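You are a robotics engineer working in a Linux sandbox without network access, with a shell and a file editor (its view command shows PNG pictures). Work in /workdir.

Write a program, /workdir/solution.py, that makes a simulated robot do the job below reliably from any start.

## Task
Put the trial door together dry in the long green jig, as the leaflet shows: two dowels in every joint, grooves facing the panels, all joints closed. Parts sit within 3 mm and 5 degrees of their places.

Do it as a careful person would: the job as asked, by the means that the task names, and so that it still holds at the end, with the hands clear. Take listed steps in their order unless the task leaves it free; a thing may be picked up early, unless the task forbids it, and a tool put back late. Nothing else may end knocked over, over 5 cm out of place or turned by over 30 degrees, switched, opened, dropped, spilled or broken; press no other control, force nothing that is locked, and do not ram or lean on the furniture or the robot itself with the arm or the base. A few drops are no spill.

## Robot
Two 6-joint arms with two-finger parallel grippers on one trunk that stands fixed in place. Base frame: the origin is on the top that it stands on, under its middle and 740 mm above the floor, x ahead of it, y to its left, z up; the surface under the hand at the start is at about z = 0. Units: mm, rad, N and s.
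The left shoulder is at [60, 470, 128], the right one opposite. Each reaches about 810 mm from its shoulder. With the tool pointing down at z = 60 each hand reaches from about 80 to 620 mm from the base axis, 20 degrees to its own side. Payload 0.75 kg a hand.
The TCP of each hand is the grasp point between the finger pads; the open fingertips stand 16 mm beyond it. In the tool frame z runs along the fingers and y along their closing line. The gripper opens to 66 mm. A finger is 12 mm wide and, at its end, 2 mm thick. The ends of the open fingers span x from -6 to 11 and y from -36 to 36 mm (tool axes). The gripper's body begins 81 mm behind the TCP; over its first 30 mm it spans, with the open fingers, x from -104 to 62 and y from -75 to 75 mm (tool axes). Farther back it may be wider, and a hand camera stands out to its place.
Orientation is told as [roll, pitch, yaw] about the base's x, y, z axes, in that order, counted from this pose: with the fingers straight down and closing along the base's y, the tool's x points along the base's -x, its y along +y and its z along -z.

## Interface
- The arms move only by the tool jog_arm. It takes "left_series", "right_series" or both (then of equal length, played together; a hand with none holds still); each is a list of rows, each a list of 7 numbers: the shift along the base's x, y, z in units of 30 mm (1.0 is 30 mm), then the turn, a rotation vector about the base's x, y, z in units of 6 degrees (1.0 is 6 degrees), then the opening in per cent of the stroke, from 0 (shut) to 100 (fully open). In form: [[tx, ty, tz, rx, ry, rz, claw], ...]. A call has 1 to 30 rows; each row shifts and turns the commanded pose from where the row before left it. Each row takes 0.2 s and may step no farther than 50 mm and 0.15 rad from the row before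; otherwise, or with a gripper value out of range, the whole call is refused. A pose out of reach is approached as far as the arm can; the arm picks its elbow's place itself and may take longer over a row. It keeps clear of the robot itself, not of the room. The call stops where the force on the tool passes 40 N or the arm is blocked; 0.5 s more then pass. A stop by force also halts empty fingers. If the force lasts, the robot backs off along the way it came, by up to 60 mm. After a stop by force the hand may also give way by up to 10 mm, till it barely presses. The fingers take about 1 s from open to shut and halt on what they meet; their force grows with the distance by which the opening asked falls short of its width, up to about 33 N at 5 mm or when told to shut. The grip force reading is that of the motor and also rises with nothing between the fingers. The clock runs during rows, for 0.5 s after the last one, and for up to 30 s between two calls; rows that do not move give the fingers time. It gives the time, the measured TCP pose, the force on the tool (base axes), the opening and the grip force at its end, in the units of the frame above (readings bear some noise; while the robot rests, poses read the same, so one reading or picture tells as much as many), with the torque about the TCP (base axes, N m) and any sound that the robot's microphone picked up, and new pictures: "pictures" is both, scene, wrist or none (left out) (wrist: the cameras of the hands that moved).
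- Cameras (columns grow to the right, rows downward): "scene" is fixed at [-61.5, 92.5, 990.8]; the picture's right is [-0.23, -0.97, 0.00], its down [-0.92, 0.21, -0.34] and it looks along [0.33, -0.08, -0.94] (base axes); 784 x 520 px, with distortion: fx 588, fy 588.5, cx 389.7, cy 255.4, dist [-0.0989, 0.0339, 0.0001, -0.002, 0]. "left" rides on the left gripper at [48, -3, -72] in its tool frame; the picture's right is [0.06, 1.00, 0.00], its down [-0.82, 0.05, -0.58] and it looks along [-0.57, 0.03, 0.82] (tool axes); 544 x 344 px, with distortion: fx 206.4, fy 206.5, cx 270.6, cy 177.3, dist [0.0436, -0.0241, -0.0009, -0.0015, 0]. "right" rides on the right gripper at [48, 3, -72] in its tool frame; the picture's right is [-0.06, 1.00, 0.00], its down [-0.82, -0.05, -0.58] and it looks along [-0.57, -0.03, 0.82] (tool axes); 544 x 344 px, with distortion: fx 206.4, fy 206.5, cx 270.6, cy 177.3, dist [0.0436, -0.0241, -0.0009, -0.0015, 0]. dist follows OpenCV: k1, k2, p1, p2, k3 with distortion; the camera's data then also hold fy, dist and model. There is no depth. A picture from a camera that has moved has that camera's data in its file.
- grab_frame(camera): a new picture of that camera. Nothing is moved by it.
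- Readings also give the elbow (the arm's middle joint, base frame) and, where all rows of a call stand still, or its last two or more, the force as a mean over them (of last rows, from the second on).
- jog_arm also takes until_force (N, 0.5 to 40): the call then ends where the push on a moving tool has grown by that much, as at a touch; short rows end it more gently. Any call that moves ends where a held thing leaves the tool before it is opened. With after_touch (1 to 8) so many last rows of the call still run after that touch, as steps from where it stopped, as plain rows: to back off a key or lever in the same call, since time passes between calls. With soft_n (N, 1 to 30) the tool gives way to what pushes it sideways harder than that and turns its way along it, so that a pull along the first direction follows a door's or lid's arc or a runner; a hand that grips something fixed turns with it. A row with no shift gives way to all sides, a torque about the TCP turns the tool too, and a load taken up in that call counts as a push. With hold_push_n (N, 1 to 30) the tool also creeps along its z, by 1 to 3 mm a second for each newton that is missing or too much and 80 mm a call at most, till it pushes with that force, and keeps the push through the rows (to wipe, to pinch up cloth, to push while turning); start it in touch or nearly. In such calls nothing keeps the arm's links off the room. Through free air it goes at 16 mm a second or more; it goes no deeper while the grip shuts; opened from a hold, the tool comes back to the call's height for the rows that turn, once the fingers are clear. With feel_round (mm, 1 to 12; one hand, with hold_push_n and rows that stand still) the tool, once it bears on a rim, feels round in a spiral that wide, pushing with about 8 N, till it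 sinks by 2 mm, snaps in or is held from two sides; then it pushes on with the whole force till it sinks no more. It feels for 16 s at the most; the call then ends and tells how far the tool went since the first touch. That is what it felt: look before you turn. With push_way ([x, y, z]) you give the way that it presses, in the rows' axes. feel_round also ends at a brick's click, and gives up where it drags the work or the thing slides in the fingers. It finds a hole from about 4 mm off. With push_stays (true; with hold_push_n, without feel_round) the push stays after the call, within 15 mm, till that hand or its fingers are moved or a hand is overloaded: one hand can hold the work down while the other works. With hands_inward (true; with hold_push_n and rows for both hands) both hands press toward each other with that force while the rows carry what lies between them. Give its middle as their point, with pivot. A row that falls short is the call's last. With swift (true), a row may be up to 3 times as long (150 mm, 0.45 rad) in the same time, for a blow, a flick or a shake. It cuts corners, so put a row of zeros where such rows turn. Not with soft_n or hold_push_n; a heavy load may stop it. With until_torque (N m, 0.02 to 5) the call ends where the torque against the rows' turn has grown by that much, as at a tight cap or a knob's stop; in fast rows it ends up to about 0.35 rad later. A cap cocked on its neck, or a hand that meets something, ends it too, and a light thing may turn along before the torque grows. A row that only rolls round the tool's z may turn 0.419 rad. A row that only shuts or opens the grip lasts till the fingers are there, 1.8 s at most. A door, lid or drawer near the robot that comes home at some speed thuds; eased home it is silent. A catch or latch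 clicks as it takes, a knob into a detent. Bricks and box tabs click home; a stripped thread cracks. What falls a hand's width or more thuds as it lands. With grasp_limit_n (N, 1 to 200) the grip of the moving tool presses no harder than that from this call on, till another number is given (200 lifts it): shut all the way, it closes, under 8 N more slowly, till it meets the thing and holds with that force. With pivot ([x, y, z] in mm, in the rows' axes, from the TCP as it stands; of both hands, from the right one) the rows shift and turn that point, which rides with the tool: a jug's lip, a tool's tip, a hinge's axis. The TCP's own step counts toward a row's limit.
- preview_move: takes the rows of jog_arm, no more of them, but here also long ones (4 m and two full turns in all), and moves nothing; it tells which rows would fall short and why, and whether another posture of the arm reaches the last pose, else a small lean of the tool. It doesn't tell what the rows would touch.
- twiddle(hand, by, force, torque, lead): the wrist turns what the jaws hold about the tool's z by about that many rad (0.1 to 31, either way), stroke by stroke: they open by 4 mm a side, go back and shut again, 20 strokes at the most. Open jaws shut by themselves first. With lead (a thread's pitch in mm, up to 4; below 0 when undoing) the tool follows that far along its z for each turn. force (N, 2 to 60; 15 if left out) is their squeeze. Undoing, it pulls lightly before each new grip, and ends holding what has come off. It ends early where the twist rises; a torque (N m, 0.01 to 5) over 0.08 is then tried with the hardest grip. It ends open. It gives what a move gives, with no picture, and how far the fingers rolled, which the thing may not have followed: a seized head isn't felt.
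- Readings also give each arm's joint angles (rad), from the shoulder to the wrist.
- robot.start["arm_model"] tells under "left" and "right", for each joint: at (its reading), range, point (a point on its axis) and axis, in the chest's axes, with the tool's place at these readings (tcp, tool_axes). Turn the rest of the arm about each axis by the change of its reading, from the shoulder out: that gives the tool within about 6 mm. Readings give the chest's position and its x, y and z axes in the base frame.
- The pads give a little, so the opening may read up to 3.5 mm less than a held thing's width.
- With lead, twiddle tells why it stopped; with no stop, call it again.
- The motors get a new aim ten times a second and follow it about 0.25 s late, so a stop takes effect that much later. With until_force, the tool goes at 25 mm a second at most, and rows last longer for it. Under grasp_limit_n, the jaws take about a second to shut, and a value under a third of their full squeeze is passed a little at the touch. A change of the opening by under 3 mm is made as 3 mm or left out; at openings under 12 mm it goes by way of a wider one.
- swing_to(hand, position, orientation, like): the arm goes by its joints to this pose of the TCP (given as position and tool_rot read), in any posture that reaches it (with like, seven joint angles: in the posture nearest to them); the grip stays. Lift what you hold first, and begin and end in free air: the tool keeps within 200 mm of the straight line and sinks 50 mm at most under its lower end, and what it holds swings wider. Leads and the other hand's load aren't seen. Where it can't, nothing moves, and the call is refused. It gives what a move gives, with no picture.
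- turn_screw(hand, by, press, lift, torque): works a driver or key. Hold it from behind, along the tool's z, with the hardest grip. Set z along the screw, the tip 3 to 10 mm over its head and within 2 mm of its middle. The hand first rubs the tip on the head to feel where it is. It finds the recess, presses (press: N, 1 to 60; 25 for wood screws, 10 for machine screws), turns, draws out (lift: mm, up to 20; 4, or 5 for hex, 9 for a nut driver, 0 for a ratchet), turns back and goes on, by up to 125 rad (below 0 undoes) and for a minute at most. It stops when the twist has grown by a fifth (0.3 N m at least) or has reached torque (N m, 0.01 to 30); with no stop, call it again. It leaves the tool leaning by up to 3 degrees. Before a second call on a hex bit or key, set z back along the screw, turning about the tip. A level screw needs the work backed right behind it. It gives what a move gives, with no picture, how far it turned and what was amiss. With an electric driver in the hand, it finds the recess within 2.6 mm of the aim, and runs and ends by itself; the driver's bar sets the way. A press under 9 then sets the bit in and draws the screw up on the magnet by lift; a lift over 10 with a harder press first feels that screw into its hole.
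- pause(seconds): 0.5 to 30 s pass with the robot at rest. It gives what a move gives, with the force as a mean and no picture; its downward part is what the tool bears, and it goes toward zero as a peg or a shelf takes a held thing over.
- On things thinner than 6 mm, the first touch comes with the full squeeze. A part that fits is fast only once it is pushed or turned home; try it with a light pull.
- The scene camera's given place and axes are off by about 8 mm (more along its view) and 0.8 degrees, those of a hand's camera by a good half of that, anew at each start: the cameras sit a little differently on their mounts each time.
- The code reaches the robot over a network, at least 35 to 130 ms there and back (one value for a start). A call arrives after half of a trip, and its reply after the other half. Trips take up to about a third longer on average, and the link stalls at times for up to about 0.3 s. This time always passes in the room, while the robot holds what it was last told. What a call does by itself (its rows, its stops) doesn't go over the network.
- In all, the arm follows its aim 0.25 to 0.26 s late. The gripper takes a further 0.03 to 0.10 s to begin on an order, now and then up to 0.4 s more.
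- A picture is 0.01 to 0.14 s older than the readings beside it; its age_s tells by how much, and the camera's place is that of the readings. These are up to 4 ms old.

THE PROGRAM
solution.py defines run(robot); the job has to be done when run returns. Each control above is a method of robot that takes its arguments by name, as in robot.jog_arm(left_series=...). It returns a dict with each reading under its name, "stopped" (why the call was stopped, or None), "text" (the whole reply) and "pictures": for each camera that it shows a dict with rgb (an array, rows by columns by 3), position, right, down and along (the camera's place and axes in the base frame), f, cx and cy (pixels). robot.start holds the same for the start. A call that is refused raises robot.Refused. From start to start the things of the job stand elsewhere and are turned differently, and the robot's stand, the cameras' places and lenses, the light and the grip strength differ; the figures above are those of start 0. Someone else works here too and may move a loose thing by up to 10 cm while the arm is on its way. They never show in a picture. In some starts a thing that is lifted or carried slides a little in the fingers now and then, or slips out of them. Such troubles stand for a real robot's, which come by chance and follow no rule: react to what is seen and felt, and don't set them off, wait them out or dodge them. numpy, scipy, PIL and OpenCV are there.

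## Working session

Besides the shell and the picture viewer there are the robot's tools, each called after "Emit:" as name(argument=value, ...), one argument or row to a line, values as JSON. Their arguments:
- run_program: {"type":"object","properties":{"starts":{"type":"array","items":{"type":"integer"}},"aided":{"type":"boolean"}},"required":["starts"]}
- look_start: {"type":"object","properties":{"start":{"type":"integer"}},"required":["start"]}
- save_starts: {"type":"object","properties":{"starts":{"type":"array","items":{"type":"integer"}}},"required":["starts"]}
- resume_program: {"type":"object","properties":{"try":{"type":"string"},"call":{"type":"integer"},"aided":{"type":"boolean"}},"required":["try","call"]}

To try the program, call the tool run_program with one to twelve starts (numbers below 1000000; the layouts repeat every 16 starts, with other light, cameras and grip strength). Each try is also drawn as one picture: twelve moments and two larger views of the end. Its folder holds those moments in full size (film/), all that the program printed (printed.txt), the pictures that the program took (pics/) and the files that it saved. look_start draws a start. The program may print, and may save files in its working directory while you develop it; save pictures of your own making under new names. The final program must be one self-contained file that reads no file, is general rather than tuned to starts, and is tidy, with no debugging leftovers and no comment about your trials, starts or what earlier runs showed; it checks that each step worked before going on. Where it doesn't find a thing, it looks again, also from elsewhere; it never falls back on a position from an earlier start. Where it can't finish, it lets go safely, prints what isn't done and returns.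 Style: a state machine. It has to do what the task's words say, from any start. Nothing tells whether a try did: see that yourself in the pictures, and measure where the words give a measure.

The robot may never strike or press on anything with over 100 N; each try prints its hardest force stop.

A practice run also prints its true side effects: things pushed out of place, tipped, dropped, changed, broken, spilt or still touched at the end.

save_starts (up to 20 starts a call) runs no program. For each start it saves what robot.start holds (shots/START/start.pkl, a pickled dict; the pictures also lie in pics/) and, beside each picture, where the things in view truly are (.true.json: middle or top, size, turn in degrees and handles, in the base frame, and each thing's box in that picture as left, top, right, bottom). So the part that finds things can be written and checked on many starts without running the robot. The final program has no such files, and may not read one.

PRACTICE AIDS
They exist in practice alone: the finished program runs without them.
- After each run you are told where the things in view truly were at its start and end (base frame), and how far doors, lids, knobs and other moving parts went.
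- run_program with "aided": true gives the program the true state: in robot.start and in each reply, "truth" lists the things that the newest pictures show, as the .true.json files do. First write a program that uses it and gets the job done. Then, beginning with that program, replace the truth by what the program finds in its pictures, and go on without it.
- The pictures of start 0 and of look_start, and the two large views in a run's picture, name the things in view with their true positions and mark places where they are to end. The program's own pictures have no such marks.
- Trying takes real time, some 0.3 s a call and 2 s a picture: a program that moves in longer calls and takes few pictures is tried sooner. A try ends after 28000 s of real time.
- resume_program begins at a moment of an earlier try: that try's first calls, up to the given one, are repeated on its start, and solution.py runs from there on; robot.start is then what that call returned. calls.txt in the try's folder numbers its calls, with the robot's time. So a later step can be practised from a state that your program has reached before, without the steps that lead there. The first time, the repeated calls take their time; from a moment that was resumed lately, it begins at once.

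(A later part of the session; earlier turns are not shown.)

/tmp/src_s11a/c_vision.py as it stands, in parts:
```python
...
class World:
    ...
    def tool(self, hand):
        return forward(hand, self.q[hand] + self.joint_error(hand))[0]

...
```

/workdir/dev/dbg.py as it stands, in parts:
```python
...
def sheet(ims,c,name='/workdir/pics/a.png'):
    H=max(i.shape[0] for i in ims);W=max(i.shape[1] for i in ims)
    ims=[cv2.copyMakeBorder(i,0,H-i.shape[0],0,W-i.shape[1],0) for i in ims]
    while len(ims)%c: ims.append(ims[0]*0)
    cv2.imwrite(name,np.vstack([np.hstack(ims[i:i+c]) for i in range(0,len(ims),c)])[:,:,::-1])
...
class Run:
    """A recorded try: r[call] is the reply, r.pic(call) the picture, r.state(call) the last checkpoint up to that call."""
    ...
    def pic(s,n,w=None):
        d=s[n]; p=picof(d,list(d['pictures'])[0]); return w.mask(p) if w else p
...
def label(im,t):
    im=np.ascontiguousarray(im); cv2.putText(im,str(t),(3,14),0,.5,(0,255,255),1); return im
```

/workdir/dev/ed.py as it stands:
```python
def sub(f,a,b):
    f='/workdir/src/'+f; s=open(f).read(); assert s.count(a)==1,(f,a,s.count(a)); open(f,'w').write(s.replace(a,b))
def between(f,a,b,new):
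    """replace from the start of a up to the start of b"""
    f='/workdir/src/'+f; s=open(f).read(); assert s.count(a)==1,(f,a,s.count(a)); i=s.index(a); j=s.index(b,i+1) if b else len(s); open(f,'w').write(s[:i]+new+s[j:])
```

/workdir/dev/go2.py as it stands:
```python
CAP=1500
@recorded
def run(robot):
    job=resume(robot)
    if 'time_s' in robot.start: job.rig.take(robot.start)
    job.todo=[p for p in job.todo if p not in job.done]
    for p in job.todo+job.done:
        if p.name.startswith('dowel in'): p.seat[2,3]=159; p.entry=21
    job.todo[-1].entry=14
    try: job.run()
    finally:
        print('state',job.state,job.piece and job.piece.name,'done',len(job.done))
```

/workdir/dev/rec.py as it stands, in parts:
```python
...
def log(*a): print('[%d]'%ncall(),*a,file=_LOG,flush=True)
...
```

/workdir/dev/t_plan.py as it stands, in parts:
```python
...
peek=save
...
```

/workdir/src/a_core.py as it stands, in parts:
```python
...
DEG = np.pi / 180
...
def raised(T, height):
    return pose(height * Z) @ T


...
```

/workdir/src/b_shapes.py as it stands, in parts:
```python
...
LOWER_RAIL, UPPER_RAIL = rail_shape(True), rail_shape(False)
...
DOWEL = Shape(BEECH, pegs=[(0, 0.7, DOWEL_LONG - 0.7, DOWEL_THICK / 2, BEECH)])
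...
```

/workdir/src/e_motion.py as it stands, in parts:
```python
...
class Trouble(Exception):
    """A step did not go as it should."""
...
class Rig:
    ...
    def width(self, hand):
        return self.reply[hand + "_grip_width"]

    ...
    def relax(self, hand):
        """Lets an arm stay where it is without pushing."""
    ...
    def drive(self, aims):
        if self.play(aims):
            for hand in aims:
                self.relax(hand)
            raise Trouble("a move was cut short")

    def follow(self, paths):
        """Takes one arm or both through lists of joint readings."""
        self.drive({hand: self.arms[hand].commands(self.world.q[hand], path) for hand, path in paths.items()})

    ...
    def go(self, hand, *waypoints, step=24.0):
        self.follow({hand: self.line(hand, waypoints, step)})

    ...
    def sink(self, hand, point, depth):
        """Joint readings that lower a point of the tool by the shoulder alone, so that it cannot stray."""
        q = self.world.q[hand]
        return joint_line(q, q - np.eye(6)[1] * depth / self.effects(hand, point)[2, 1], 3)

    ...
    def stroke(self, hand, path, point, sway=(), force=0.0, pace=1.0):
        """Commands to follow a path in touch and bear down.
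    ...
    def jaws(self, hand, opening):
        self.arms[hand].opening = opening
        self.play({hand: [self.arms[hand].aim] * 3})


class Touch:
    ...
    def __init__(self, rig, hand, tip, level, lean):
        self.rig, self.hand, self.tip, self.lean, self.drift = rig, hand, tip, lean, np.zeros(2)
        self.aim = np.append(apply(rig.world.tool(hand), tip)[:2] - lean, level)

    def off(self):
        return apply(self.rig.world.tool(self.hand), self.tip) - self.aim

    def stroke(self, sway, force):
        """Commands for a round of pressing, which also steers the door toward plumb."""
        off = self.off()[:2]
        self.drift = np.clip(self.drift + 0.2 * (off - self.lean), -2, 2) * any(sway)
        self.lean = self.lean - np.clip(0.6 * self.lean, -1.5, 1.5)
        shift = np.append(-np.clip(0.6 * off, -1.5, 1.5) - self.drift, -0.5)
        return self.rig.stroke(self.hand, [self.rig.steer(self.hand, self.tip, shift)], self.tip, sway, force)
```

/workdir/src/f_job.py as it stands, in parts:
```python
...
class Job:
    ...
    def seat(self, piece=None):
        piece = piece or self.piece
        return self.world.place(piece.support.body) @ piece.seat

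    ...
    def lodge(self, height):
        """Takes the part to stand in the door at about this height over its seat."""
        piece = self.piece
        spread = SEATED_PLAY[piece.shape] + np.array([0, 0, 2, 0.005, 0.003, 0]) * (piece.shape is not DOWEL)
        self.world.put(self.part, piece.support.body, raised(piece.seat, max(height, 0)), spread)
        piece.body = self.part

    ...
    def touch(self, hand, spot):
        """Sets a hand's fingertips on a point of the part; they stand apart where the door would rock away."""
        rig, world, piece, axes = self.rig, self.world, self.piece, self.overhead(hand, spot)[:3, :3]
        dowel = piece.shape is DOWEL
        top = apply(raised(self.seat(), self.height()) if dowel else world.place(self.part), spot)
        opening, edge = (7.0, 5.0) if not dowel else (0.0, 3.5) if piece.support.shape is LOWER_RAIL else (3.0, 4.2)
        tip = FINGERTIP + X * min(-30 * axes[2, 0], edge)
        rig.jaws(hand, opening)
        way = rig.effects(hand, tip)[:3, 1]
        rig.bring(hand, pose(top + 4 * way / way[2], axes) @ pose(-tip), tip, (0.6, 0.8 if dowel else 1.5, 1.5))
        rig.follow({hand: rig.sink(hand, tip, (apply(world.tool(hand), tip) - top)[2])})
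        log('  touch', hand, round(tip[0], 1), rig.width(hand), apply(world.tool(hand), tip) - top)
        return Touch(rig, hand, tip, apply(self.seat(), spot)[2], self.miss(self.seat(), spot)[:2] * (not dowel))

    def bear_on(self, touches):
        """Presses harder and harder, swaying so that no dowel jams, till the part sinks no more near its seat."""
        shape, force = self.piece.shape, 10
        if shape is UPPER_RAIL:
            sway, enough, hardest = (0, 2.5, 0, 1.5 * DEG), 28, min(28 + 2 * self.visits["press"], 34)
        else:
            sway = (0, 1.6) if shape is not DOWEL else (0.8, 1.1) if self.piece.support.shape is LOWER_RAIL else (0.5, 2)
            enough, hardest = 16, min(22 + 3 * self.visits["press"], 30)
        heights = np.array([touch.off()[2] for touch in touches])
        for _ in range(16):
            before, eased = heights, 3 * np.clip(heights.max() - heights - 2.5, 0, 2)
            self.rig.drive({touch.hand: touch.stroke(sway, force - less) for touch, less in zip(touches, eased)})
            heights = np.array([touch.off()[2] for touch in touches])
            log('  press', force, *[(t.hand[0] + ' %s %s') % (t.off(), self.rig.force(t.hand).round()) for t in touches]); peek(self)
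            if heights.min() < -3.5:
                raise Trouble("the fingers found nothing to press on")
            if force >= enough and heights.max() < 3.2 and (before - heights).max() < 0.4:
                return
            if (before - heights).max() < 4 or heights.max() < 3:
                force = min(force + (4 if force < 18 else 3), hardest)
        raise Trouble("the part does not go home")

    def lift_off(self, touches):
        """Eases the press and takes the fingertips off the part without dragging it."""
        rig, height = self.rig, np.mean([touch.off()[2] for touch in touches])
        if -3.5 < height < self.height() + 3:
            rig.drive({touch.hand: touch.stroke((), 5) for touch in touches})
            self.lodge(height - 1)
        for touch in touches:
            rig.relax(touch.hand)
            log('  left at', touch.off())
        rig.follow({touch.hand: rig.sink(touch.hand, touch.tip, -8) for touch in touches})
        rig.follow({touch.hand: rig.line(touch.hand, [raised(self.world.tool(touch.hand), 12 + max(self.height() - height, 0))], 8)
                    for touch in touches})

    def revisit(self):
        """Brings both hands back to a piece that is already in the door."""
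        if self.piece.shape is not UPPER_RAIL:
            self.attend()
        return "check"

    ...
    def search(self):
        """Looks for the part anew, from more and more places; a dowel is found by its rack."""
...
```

View /workdir/pics/a.png

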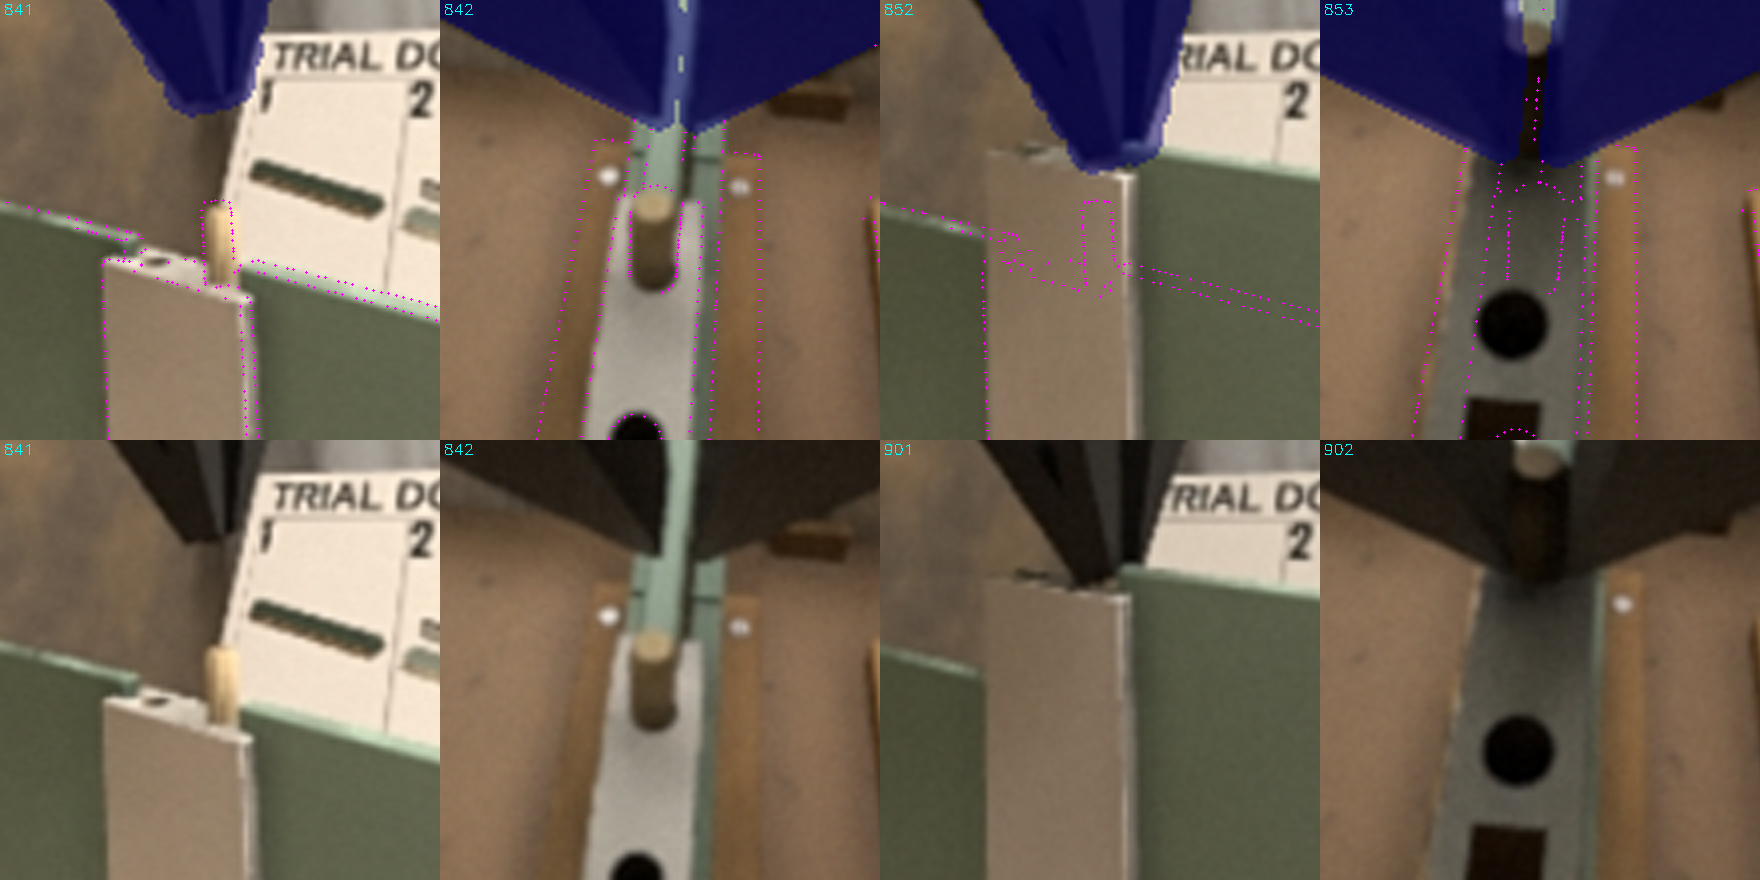

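```bash
cd /workdir && ls runs/036_start27/film && python3 - <<'E'
exec(open('/workdir/dev/dbg.py').read())
r=Run('036_start27')
sheet([label(cv2.resize(r.pic(n).rgb,None,fx=1.7,fy=1.7,interpolation=cv2.INTER_CUBIC)[::-1,::-1],n) for n in (841,852,866,901)],2)
E
```

```text
00_1787s.png
01_1787s.png
02_1787s.png
03_1881s.png
04_1881s.png
05_1881s.png
06_1881s.png
07_1881s.png
08_1881s.png
09_1958s.png
10_1958s.png
11_1958s.png
```

View /workdir/pics/a.png

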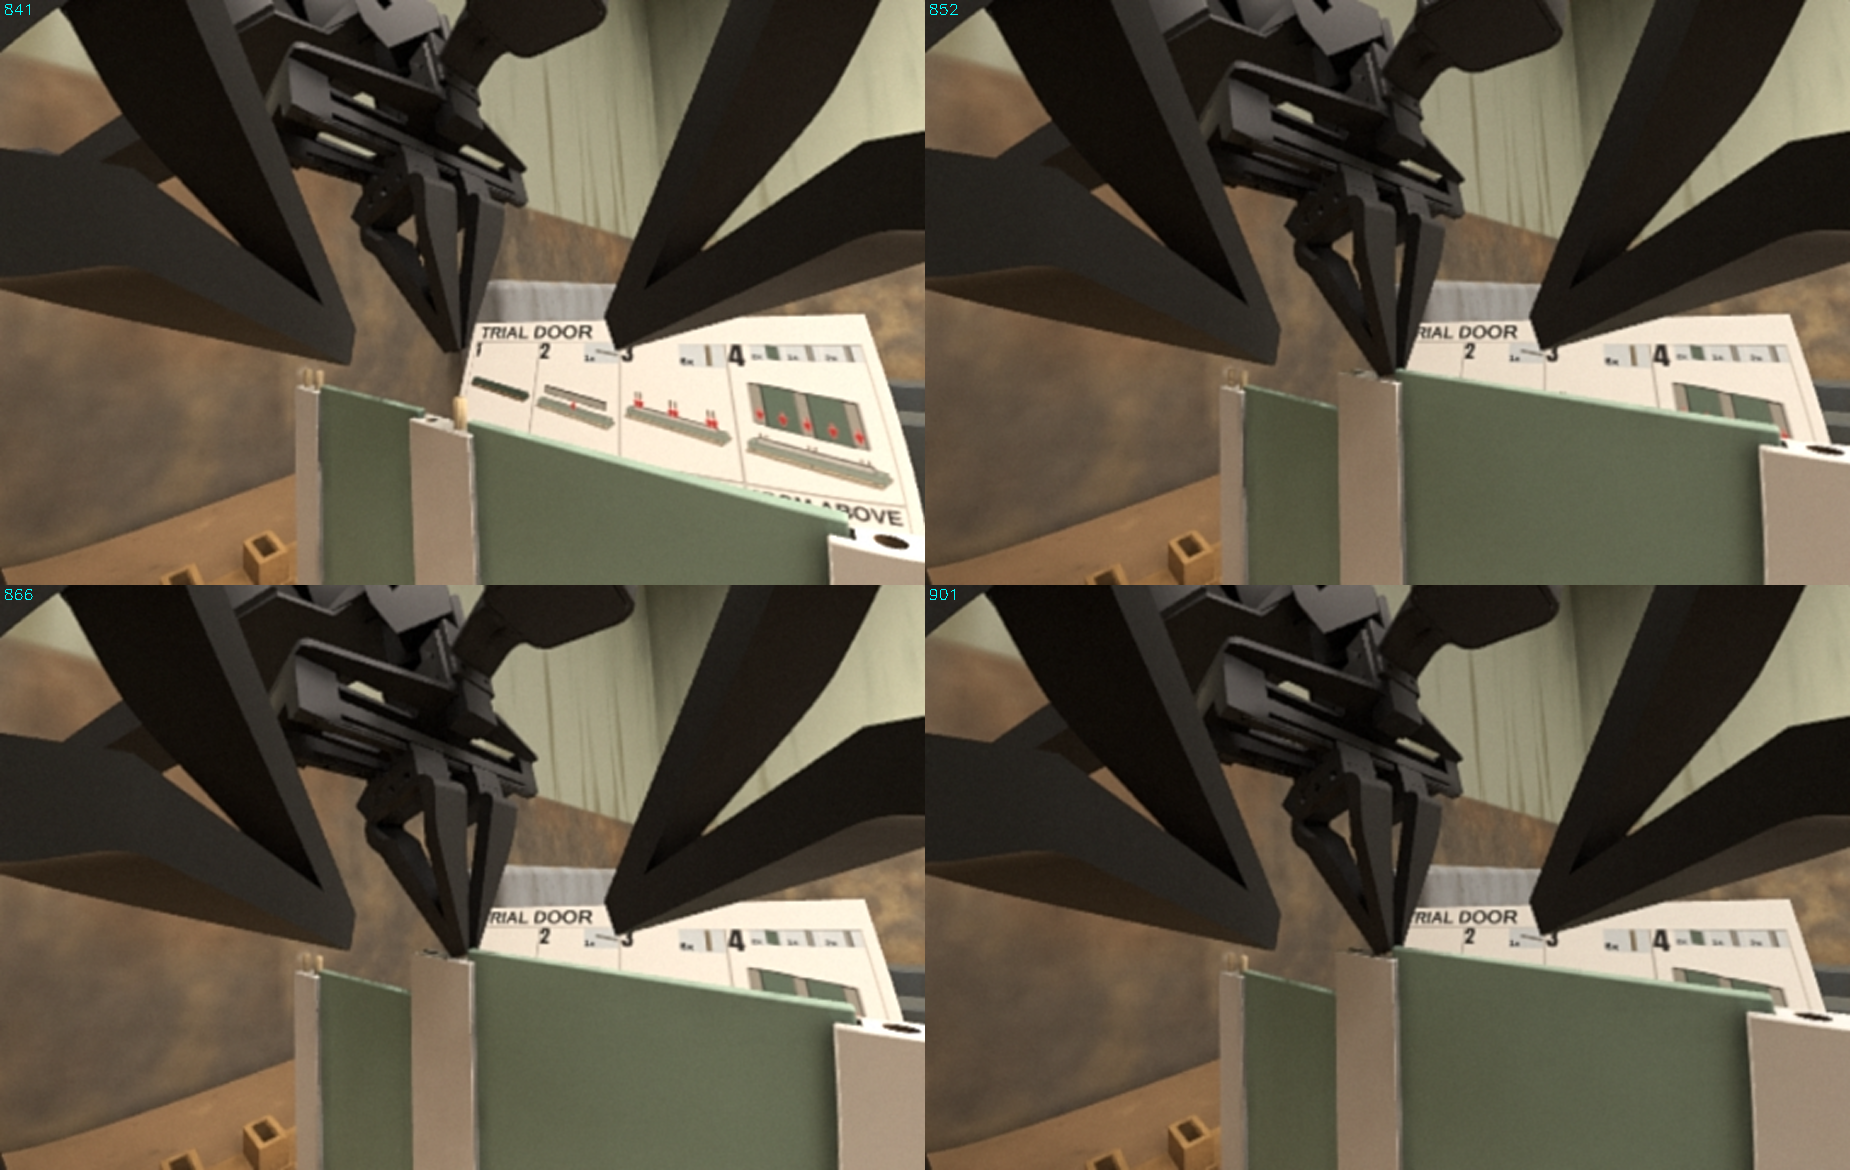

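View /workdir/runs/036_start27/film.png

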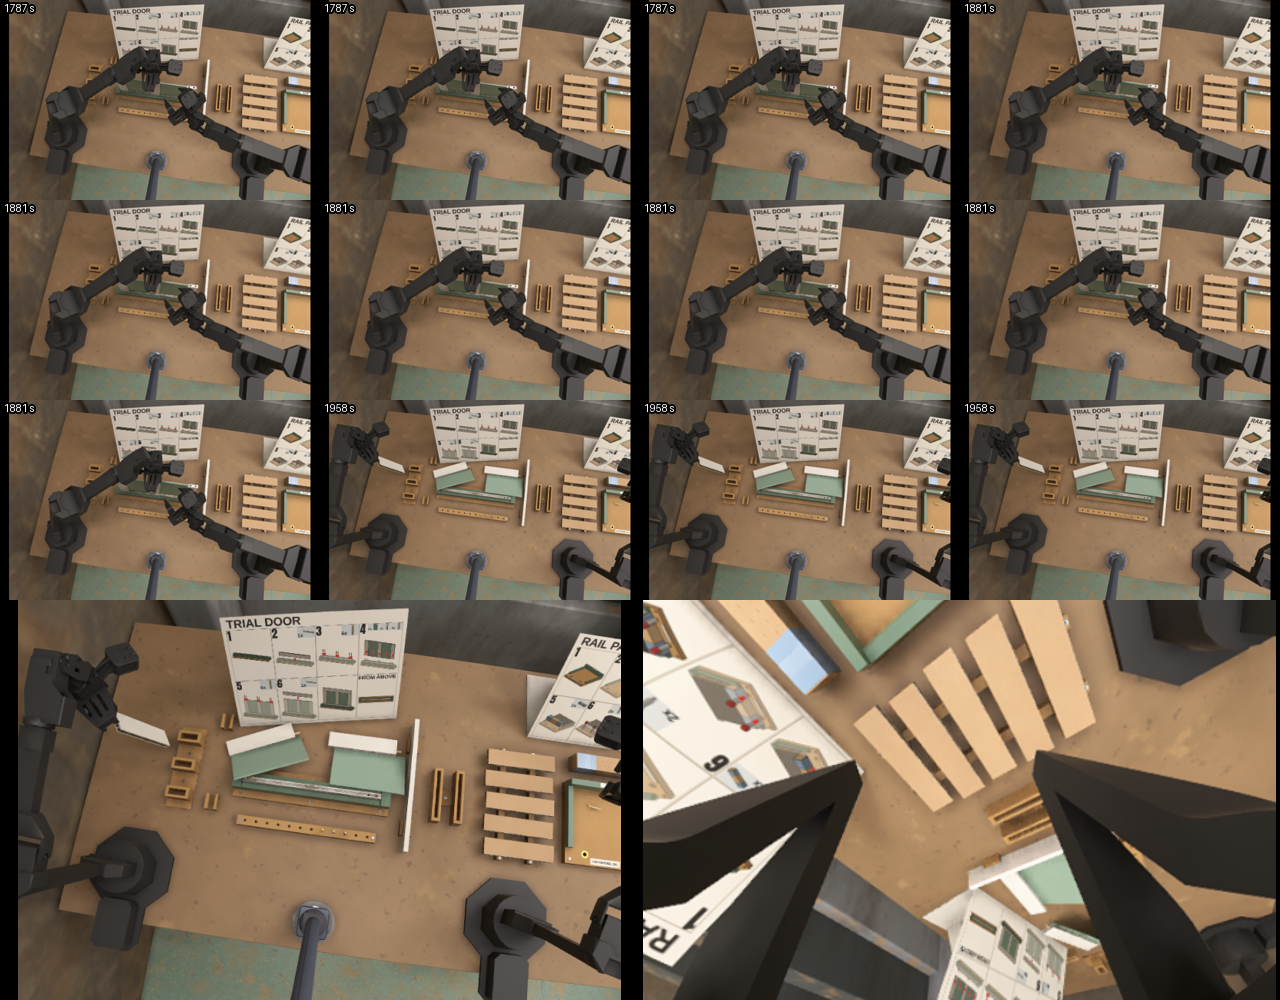

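```bash
cd /workdir && python3 - <<'E'
import re,glob,numpy as np,collections
np.set_printoptions(precision=1,suppress=True,linewidth=200)
D=collections.defaultdict(list)
for d in sorted(glob.glob('runs/03[35]_start*')):
    k=0
    for l in open(d+'/log.txt'):
        m=re.search(r'CHECKPOINT press (.*) t=',l)
        if m: name=m[1]; k=0
        m=re.search(r'  press (\w+) (\S+) (\S+) (\d+) \[(.*?)\] \[(.*?)\]',l)
        if m:
            o=np.fromstring(m[5],sep=' '); f=np.fromstring(m[6],sep=' ')
            if o[2]>-3.5 and k<3: D[(name,m[1],k)].append(np.r_[o[:2],f])
            k+=1
for k in sorted(D): a=np.array(D[k]); print('%-30s %-5s %d n=%2d'%(*k,len(a)),a.mean(0),a.std(0))
E
```

```text
dowel in the left stile        left  0 n= 4 [ 1.6 -0.9 -0.7  0.3  2.6] [1.  0.4 2.1 1.9 3.2]
dowel in the left stile        left  1 n= 4 [-0.2 -0.4 -1.6  1.  15.2] [0.3 0.2 1.1 1.2 1.6]
dowel in the left stile        left  2 n= 1 [-2.7 -0.  -3.2  2.8 16.2] [0. 0. 0. 0. 0.]
dowel in the muntin            left  0 n=12 [ 1.4 -1.4  0.2 -0.5  7. ] [0.6 0.5 2.6 3.9 6.1]
dowel in the muntin            left  1 n= 6 [ 1.7  0.7 -1.6  2.7  6.4] [1.1 0.9 2.2 3.6 4. ]
dowel in the muntin            left  2 n= 4 [ 2.9  0.1 -1.1  3.1 12.9] [1.1 0.5 2.2 2.9 4.7]
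dowel in the right stile       right 0 n= 9 [ 1.6  1.  -0.2 -1.1  9.2] [0.6 0.8 2.6 3.  6.2]
dowel in the right stile       right 1 n= 7 [ 1.6  0.7 -0.7 -2.3 15. ] [1.1 0.5 2.8 3.  3. ]
dowel in the right stile       right 2 n= 7 [ 1.3  0.3 -1.  -3.4 17.5] [0.5 0.5 3.  3.8 3.3]
dowel under the left stile     left  0 n=24 [ 0.4  0.2 -0.6  0.5 10.1] [0.7 0.3 1.7 1.6 1.8]
dowel under the left stile     left  1 n=24 [ 0.1  0.4 -0.8  0.4 12.2] [0.8 0.4 1.4 1.5 1.8]
dowel under the left stile     left  2 n=24 [-0.   0.5 -0.  -0.6 16.1] [0.9 0.5 1.8 1.9 2.1]
dowel under the muntin         left  0 n=24 [ 0.7  0.1 -0.5  0.9 10.8] [0.9 0.7 2.7 4.1 2.6]
dowel under the muntin         left  1 n=24 [ 0.7  0.4  0.5 -0.7 14.3] [0.9 0.6 2.1 3.5 2.3]
dowel under the muntin         left  2 n=24 [ 0.3  0.4 -0.6  0.9 18.4] [0.8 0.5 2.7 4.4 2.5]
dowel under the right stile    right 0 n=23 [ 0.4 -0.1 -0.7 -2.  10.7] [0.8 0.5 1.6 1.8 1.5]
dowel under the right stile    right 1 n=23 [ 0.1 -0.2 -0.8 -1.5 13.1] [0.9 0.4 1.6 1.9 2.1]
dowel under the right stile    right 2 n=23 [-0.1 -0.  -1.2 -2.1 17.8] [0.6 0.5 1.4 2.1 2.4]
left stile                     left  0 n= 7 [-0.3 -0.4 -0.1  0.1  9.1] [1.1 0.8 1.6 1.4 2.5]
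left stile                     left  1 n= 7 [ 0.8 -0.3 -0.4  0.4 11.5] [0.6 0.5 1.6 1.4 1.8]
left stile                     left  2 n= 4 [ 0.4 -0.  -1.4  1.5 14.9] [0.7 0.4 1.7 2.1 0.8]
muntin                         left  0 n= 9 [ 0.3 -0.3 -0.1  0.4 11.1] [1.3 0.7 3.3 4.5 4.2]
muntin                         left  1 n= 9 [ 0.4  0.3 -0.1  0.4 11.5] [1.1 1.1 3.3 4.7 3.6]
muntin                         left  2 n= 7 [ 0.3 -0.5 -0.8  1.1 16.3] [1.1 0.4 3.4 4.9 3.3]
right stile                    right 0 n= 6 [ 1.3  0.9 -0.2 -0.6 10.8] [2.1 0.6 2.4 2.3 3.7]
right stile                    right 1 n= 6 [ 1.4  0.8 -2.2 -3.6 10.6] [1.6 0.4 1.9 2.6 3.3]
right stile                    right 2 n= 6 [ 1.5  0.9  0.6 -0.  16.2] [1.3 0.3 2.3 2.6 3.5]
top rail                       left  1 n= 1 [ 0.8 -5.4 -0.2  0.6  8.5] [0. 0. 0. 0. 0.]
top rail                       left  2 n= 1 [-0.1 -4.  -2.   2.2 13.5] [0. 0. 0. 0. 0.]
top rail                       right 0 n= 2 [ 0.9 -0.4 -0.5 -0.5  8.6] [1.2 1.4 0.9 1.5 3.3]
top rail                       right 1 n= 1 [-0.2  1.6  0.5  0.4 17.4] [0. 0. 0. 0. 0.]
top rail                       right 2 n= 1 [-0.   1.8  0.6  0.7 18.8] [0. 0. 0. 0. 0.]
```

```bash
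cd /workdir && cat > /tmp/e4.py <<'E'
exec(open('/workdir/dev/ed.py').read())
m='e_motion.py'; j='f_job.py'
sub(m,'''        self.rig, self.hand, self.tip, self.lean, self.drift = rig, hand, tip, lean, np.zeros(2)
''','''        self.rig, self.hand, self.tip, self.lean = rig, hand, tip, lean
        self.drift = np.array([level / 250, 0])  # by which a hand strays as it presses
''')
sub(j,"(3.0, 4.2)","(1.5, 4.2)")
between(j,'    def bear_on(self, touches):','    def revisit(self):','''    def bear_on(self, touches):
        """Presses harder and harder, swaying so that no dowel jams, till the part sinks no more near its seat."""
        shape, force, hardest = self.piece.shape, 10, min(22 + 3 * self.visits["press"], 30)
        sway = {DOWEL: (0.8, 1.1), UPPER_RAIL: (0, 2.5, 0, 1.5 * DEG)}.get(shape, (0, 1.6))
        enough, rounds, creep = (25, 30, 0.2) if shape is UPPER_RAIL else (16, 16, 0.4)
        heights = np.array([touch.off()[2] for touch in touches])
        for _ in range(rounds):
            before, eased = heights, 3 * np.clip(heights.max() - heights - 2.5, 0, 2)
            if shape is UPPER_RAIL: sway = SWAYS[_ % len(SWAYS)]; hardest = min(hardest, 24)
            try:
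                self.rig.drive({touch.hand: touch.stroke(sway, force - less) for touch, less in zip(touches, eased)})
            except Trouble:
                hardest = force - 3
            heights = np.array([touch.off()[2] for touch in touches])
            log('  press', force, np.round(sway, 2), *[(t.hand[0] + ' %s %s') % (t.off(), self.rig.force(t.hand).round()) for t in touches]); peek(self)
            if heights.min() < -3.5 or (heights - before).max() > 4:
                raise Trouble("the fingers have come off the part")
            low, sunk = heights.max() < 3.2, (before - heights).max()
            if low and sunk < creep and force >= min(enough, hardest):
                return
            if force < enough if low else sunk < 4:
                force += 4 if force < 18 else 3
            force = min(force, hardest)
        raise Trouble("the part does not go home")

    def lift_off(self, touches):
        """Eases the press and takes the fingertips off the part without dragging or pulling it."""
        rig, height = self.rig, np.mean([touch.off()[2] for touch in touches])
        if -3.5 < height < self.height() + 4:
            rig.drive({touch.hand: touch.stroke((), 5) for touch in touches})
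            self.lodge(height - 1)
        for touch in touches:
            rig.relax(touch.hand)
            log('  left at', touch.off(), rig.width(touch.hand))
            if rig.width(touch.hand) > rig.arms[touch.hand].opening + 1:
                rig.jaws(touch.hand, self.piece.shape.size[0] + 4)
        rig.follow({touch.hand: rig.sink(touch.hand, touch.tip, -8) for touch in touches})
        for touch in touches:
            rig.go(touch.hand, raised(self.world.tool(touch.hand), 12 + max(self.height() - height, 0)), step=8)

''')
E
python3 /tmp/e4.py && cat >> dev/rec.py <<'E'
SWAYS=[(0,2.5,0,0),(0,0,0,2*DEG),(0,2.5,0,1.5*DEG),(0,4,0,0)]
E
timeout 250 python3 dev/t_plan.py 324 47 left | tail -2; python3 dev/mk.py dev/go2.py 033_start27 826
```

```text
dowel in the right stile     t=1324 cpu= 22 touch right 3.0
top rail                     t=1384 cpu= 24 grip right 20 0 36 13.2 47; watch left 180 57 60 34; watch right 180 45 72 34Traceback (most recent call last):
  File "/workdir/dev/t_plan.py", line 52, in <module>
    try: j.state=getattr(j,st)()
                 ~~~~~~~~~~~~~^^
  File "<string>", line 1649, in press
  File "<string>", line 1703, in bear_on
NameError: name 'SWAYS' is not defined
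```

Emit:
resume_program(
  try="033_start27",
  call=826,
)

```text
start 27: the program ran to its end; ended at 2813 s after 427 calls; force stops 0; side effects: none; picture: runs/037_start27/film.png
truly, at the start (base frame, mm): 
truly, at the end (base frame, mm): white door stile middle [320.0, 51.0, 33.0], turned -90.0 degrees; white door stile middle [463.0, 45.0, 6.0], turned -83.0 degrees; white end rail middle [309.0, 203.0, 144.0], turned -91.0 degrees; white middle rail middle [309.0, 50.0, 144.0], turned 91.0 degrees; white end rail middle [308.0, -100.0, 144.0], turned 89.0 degrees; green door panel middle [308.0, 128.0, 143.0], turned 90.0 degrees; green door panel middle [309.0, -25.0, 144.0], turned -90.0 degrees; fluted dowel middle [299.0, 214.0, 229.0], turned -73.0 degrees; fluted dowel middle [299.0, 40.0, 230.0], turned -82.0 degrees; fluted dowel middle [299.0, 60.0, 230.0], turned -89.0 degrees; fluted dowel middle [299.0, -110.0, 230.0], turned -93.0 degrees; fluted dowel middle [299.0, -90.0, 230.0], turned -93.0 degrees; bored rail middle [355.0, -484.0, 26.0], turned -90.0 degrees; bored rail middle [296.0, -481.0, 26.0], turned -90.0 degrees; bored rail middle [414.0, -479.0, 26.0], turned -89.0 degrees; bored rail middle [237.0, -484.0, 26.0], turned -90.0 degrees
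Not done: top rail (the fingers did not close on the part)
state None top rail done 18
```

```bash
cd /workdir; dev/lr 037_start27 826 1300 150 | grep -v "CHECKPOINT $" | grep -v "wider\|look \[\|nudge\|grip \|watch\|look load\|held\|## \(grasp\|hoist\|carry\|choose\|reach\|release\|push\|lower\|poise\) dowel" | head -150
```

```text
[826] ## press dowel in the muntin t=1787
[829] touch left 7.2 1.1 [-1.01 -0. 2.19]
[830] press 10 [0.8 1.1] l [-0.3 -0.99 14.28] [-3. 4. 8.]
[831] press 14 [0.8 1.1] l [ 0.54 -1.14 10.91] [-2. 2. 13.]
[832] press 18 [0.8 1.1] l [ 0.86 -0.71 1.97] [-4. 5. 12.]
[833] press 18 [0.8 1.1] l [ 1.07 -1.03 1.73] [ 3. -4. 26.]
[835] left at [ 0.12 -0.6 2.62] 1.1
[837] ## check dowel in the muntin t=1823
[839] look door 0.89
[839] RESULT dowel in the muntin [-0.06 -0.27 -0.07 0.41 -0.1 -0. ] 0.89 1.2
[843] look part 0.87
[845] width 4.6 33.0
[860] align [-0.26 -0.27 -0.01 0.7 0.58 -0.18]
[861] lower [ 0.44 -1.23 19.66 0.71 0.65 -0.22] [-1.45 2.31 0.47]
[862] lower () [ 1.63 -1.06 16.24 1.16 0.72 -0.13] [-3.34 5.33 2.65]
[866] ## check dowel in the muntin t=1879
[868] look door 0.81
[868] RESULT dowel in the muntin [ 0.82 -0.51 16.01 0.75 1.14 -0. ] 0.81 2.1
[868] ## press dowel in the muntin t=1879
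[871] touch left 7.2 1.1 [-0.57 0.61 1.38]
[872] press 10 [0.8 1.1] l [ 0.96 -0.81 14.52] [ 0. 0. 11.]
[873] press 14 [0.8 1.1] l [2.17 0.14 7.97] [-1. 2. 11.]
[874] press 14 [0.8 1.1] l [2.19 0.28 1.73] [-4. 6. 8.]
[875] press 18 [0.8 1.1] l [0.91 0.47 1.24] [-0. 2. 22.]
[876] press 18 [0.8 1.1] l [0.23 0.54 1.26] [-0. 2. 23.]
[878] left at [0.58 0.35 2.05] 0.8
[880] ## check dowel in the muntin t=1922
[882] look door 0.85
[882] RESULT dowel in the muntin [ 0.34 0.03 0.01 -0.05 0.54 0. ] 0.85 1.7
[885] look part 0.84
[888] width 4.6 32.9
[907] align [ 0.72 -0.3 -0. -0.85 -0.12 -0.3 ]
[910] align [ 0.14 0.03 -0. -0.95 0.03 -0.04]
[911] lower [ 0.87 0.93 18.97 -0.86 0.15 -0.04] [-1.51 -1.49 4.26]
[912] lower () [ 1.64 1.05 16.35 -1.23 0.34 -0.09] [-1.66 -2.63 6.42]
[916] ## check dowel in the right stile t=1983
[918] look door 0.9
[918] RESULT dowel in the right stile [ 0.17 0.83 16.4 -1.18 0.19 0.01] 0.9 0.6
[918] ## press dowel in the right stile t=1983
[923] touch right 6.1 1.1 [ 0.69 -0.82 1.85]
[924] press 10 [0.8 1.1] r [ 0.07 1.22 15.77] [-1. -2. 9.]
[925] press 14 [0.8 1.1] r [-0.05 0.98 15.05] [ 0. -0. 17.]
[926] press 18 [0.8 1.1] r [ 0.33 0.65 13.04] [-5. -8. 12.]
[927] press 21 [0.8 1.1] r [ 1.26 -0.55 6.54] [ 1. -0. 19.]
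[928] press 21 [0.8 1.1] r [ 0.35 -0.8 1.98] [-2. -5. 17.]
[929] press 21 [0.8 1.1] r [ 0.1 -0.72 1.77] [-4. -8. 17.]
[931] left at [ 1.47 -0.14 3.52] 1.1
[933] ## check dowel in the right stile t=2036
[935] look door 0.8
[935] RESULT dowel in the right stile [ 0.33 0.3 0.34 -0.45 0.51 -0. ] 0.8 0.3
[939] look part 0.75
[942] width 4.6 32.7
[954] align [-0.29 -0.55 -0. 0.19 0.68 -0.07]
[962] align [ 0.01 0.04 -0. 0.43 0.6 -0.01]
[963] lower [ 0.66 0.06 19.88 0.41 0.69 -0.02] [-4.75 -7.52 -0.89]
[964] lower () [ 1.2 0.24 19.34 0.4 0.58 -0.12] [ 0.57 0.51 10.15]
[965] lower (1.2, 1.2, 0.0) [ 1.96 0.71 17.45 0.29 0.79 -0.21] [-0.51 -1.99 7.56]
[969] ## check dowel in the right stile t=2102
[971] look door 0.89
[971] RESULT dowel in the right stile [ 0.43 0.48 17.63 -0.45 0.56 -0.01] 0.89 1.0
[971] ## press dowel in the right stile t=2102
[974] touch right 3.0 1.1 [-0.3 -0.63 1.89]
[975] press 10 [0.8 1.1] r [ 0.72 2.31 17. ] [ 3. 4. 18.]
[976] press 14 [0.8 1.1] r [-0.97 1.94 16.85] [ 1. 1. 19.]
[977] press 18 [0.8 1.1] r [-1.22 1.17 16.73] [-4. -5. 16.]
[978] press 21 [0.8 1.1] r [-1.03 0.84 16.5 ] [-1. -2. 21.]
[979] press 24 [0.8 1.1] r [ 0.69 0.36 16.02] [ 4. 4. 32.]
[980] press 25 [0.8 1.1] r [ 1.38 -0.24 15.28] [ 0. -1. 29.]
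[981] press 25 [0.8 1.1] r [ 1.54 -0.36 14.74] [ 0. -2. 26.]
[982] press 25 [0.8 1.1] r [ 0.13 -1.66 14.21] [-3. -5. 21.]
[983] press 25 [0.8 1.1] r [ 0.15 -1.58 13.56] [-3. -4. 22.]
[984] press 25 [0.8 1.1] r [ 0.6 -1.21 12.9 ] [ 0. -1. 24.]
[985] press 25 [0.8 1.1] r [ 0.93 -0.69 12.42] [ 2. 0. 30.]
[986] press 25 [0.8 1.1] r [ 1.57 -0.45 11.66] [ 5. 5. 36.]
[987] press 25 [0.8 1.1] r [ 2.4 -0.18 11.15] [ 3. 1. 31.]
[988] press 25 [0.8 1.1] r [ 1.25 -0.43 9.38] [ 0. -3. 23.]
[989] press 25 [0.8 1.1] r [ 0.88 -0.34 7.55] [-4. -8. 19.]
[990] press 25 [0.8 1.1] r [ 0.59 -0.16 4.89] [-2. -5. 22.]
[992] left at [-1.13 -0.25 7. ] 1.1
[994] TROUBLE press the part does not go home
[994] ## revisit dowel in the right stile t=2215
[994] ## check dowel in the right stile t=2215
[996] look door 0.79
[996] RESULT dowel in the right stile [ 0.14 0.13 3.89 -0.15 0.25 -0. ] 0.79 -0.3
[996] ## press dowel in the right stile t=2215
[999] touch right 3.0 1.1 [-0.05 0.21 1.48]
[1000] press 10 [0.8 1.1] r [ 1.54 -0.31 4.78] [-2. -5. 13.]
[1001] press 14 [0.8 1.1] r [ 1.29 -0.27 4.67] [-3. -6. 16.]
[1002] press 18 [0.8 1.1] r [ 1.16 -0.16 3.6 ] [ 1. -1. 22.]
[1003] press 21 [0.8 1.1] r [ 1.53 -0.5 1.71] [ 3. 1. 26.]
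[1004] press 21 [0.8 1.1] r [ 0.07 -0.56 1.39] [ 1. -1. 27.]
[1006] left at [ 0.81 -0.42 2.4 ] 1.1
[1008] ## check dowel in the right stile t=2259
[1010] look door 0.84
[1010] RESULT dowel in the right stile [ 0.24 -0.04 0.44 0.07 0.37 -0. ] 0.84 -0.3
[1010] ## reach top rail t=2259
[1014] look part 0.99
[1014] ## grasp top rail t=2274
[1016] width 11.1 33.4
[1016] ## hoist top rail t=2279
[1019] tops [array([0., 0., 0.]), array([0., 0., 0.]), array([0., 0., 0.])]
[1019] ## carry top rail t=2283
[1025] tops [array([0.93, 0.6 , 0.16]), array([-0.5 , -0.9 , 0.16]), array([-1.6 , 0. , -0.02])]
[1025] ## poise top rail t=2300
[1029] tops [array([0.88, 0.64, 0.28]), array([ 0.16, -0.94, 0.14]), array([-2.16, -0.03, -0.02])]
[1029] align [-0.04 4.12 0.01 -0.25 -0.31 -0.01]
[1039] tops [array([0.92, 0.67, 0.34]), array([-0.14, -0.8 , 0.18]), array([-2.3 , -0.05, -0.02])]
[1039] align [ 1.74 0.41 -0. 0.19 -0.14 -0.16]
[1043] tops [array([0.93, 0.72, 0.4 ]), array([ 0.08, -0.87, 0.19]), array([-1.99, -0.08, -0. ])]
[1043] align [-0.57 0.33 0.24 0.01 0.39 -0.15]
[1043] ## lower top rail t=2324
[1044] lower [-0.08 0.11 13.25 0. 0.39 -0.11] [-1.86 -3.83 0.68]
[1045] lower () [ 0.54 0.35 12.55 0.09 0.41 -0.3 ] [ 0.77 -0.5 8.02]
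[1046] lower (1.2, 1.2, 0.017453292519943295) [ 2.41 0.9 11.68 0.11 0.42 -0.48] [-3.58 -6.4 2.84]
[1046] ## push top rail t=2336
[1050] tops [array([3.4 , 2.12, 0.44]), array([ 2.35, -0.96, 0.19]), array([-2.04, -0.11, 0. ])]
[1050] seen [ 3.12 3.45 11.5 0.38 0.87 -0.6 ]
[1054] ## release top rail t=2350
[1056] ## check top rail t=2353
[1060] look door 0.98
[1060] RESULT top rail [ 1.49 -0.36 11.63 0.49 0.06 -0.06] 0.98 0.8
[1060] ## press top rail t=2362
[1064] look door 0.93
[1068] touch left 3.0 7.0 [-0.82 -0.34 -0.41]
[1074] touch right 7.7 5.9 [-0.64 -0.44 0.3 ]
[1077] press 10 [0. 2.5 0. 0. ] l [ 0.77 -2.24 11.12] [-0. 1. 11.] r [ 0.89 -1.38 9.66] [-4. -9. 7.]
[1080] press 14 [0. 0. 0. 0.03] l [-1.28 -2.27 11.06] [ 4. -5. 14.] r [-1.47 -1.09 9.78] [ 6. 8. 15.]
[1083] press 18 [0. 2.5 0. 0.03] l [-0.9 -2.08 10.28] [ 4. -5. 15.] r [-2.55 -0.36 9.58] [ 5. 8. 18.]
[1086] press 21 [0 4 0 0] l [ 1.75 -1.82 8.14] [ 4. -3. 27.] r [-0.5 1.45 9.39] [ 1. 2. 23.]
[1089] press 24 [0. 2.5 0. 0. ] l [ 0.21 -1.42 7.94] [ 2. -3. 28.] r [-0.19 1.59 8.9 ] [-1. -1. 29.]
[1092] press 24 [0. 0. 0. 0.03] l [-1.2 -1.06 8.26] [ 5. -7. 22.] r [-1.22 -0.11 9.19] [ 4. 6. 22.]
[1095] press 24 [0. 2.5 0. 0.03] l [-1.34 -0.92 8.1 ] [ 2. -4. 18.] r [-1.95 -1.52 9.26] [ 3. 4. 21.]
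[1098] press 24 [0 4 0 0] l [ 0.17 -1.09 7.57] [ 2. -3. 27.] r [-1.38 1.44 8.8 ] [ 1. 2. 27.]
[1101] press 24 [0. 2.5 0. 0. ] l [ 0.98 -1.06 7.5 ] [ 3. -3. 26.] r [-0.63 0.83 8.66] [-1. -1. 28.]
[1104] press 24 [0. 0. 0. 0.03] l [-0.36 -0.7 7.63] [ 5. -7. 22.] r [-1.22 -1.42 8.87] [ 4. 6. 22.]
[1107] press 24 [0. 2.5 0. 0.03] l [ 0.28 -0.59 7.55] [ 6. -8. 22.] r [-0.5 -2.53 9.02] [ 4. 6. 22.]
[1110] press 24 [0 4 0 0] l [ 0.66 -0.42 7.02] [ 0. -1. 25.] r [0.54 0.16 8.77] [-3. -2. 22.]
[1113] press 24 [0. 2.5 0. 0. ] l [ 0.59 -0.26 6.85] [ 0. -1. 26.] r [0.29 0.86 8.54] [-4. -5. 22.]
[1116] press 24 [0. 0. 0. 0.03] l [-0.39 -0.58 7.33] [ 6. -7. 24.] r [-1.34 1.01 8.9 ] [ 4. 9. 22.]
[1119] press 24 [0. 2.5 0. 0.03] l [-0.7 -0.55 7.38] [ 6. -7. 22.] r [-1.72 0.57 8.83] [ 4. 10. 22.]
[1122] press 24 [0 4 0 0] l [ 5.7 -1.84 -2.2 ] [ 3. -1. 16.] r [0.89 0.59 3.85] [-1. -2. 20.]
[1125] press 24 [0. 2.5 0. 0. ] l [ 6.98 -3.54 -20.03] [-5. 4. -4.] r [ 7.16 3. -25.03] [2. 3. 4.]
[1128] left at [ 6.74 -3.37 -20.02] 7.0
[1129] left at [ 6.83 2.61 -23.19] 5.9
[1132] TROUBLE press a move was cut short
[1132] ## revisit top rail t=2509
[1132] ## check top rail t=2509
[1136] look door 0.31
[1136] RESULT top rail [ 2.61 -1.6 11.56 0.52 1.63 -0.03] 0.31 1.6
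[1136] TROUBLE check the part is not seen in its place
```

```bash
cd /workdir && python3 - <<'E'
exec(open('/workdir/dev/dbg.py').read())
r=Run('037_start27')
ims=[label(cv2.resize(r.pic(n).rgb[0:260,190:350],None,fx=2,fy=2,interpolation=cv2.INTER_CUBIC)[::-1,::-1],n) for n in (1075,1087,1111,1120,1123,1126,1076,1088,1112,1121,1124,1127)]
sheet(ims,6)
sheet([label(cv2.resize(r.pic(n).rgb,None,fx=1.8,fy=1.8,interpolation=cv2.INTER_CUBIC)[::-1,::-1],n) for n in (1042,1049,1059,1060)],2,'/workdir/pics/b.png')
E
```

```text
(no output)
```

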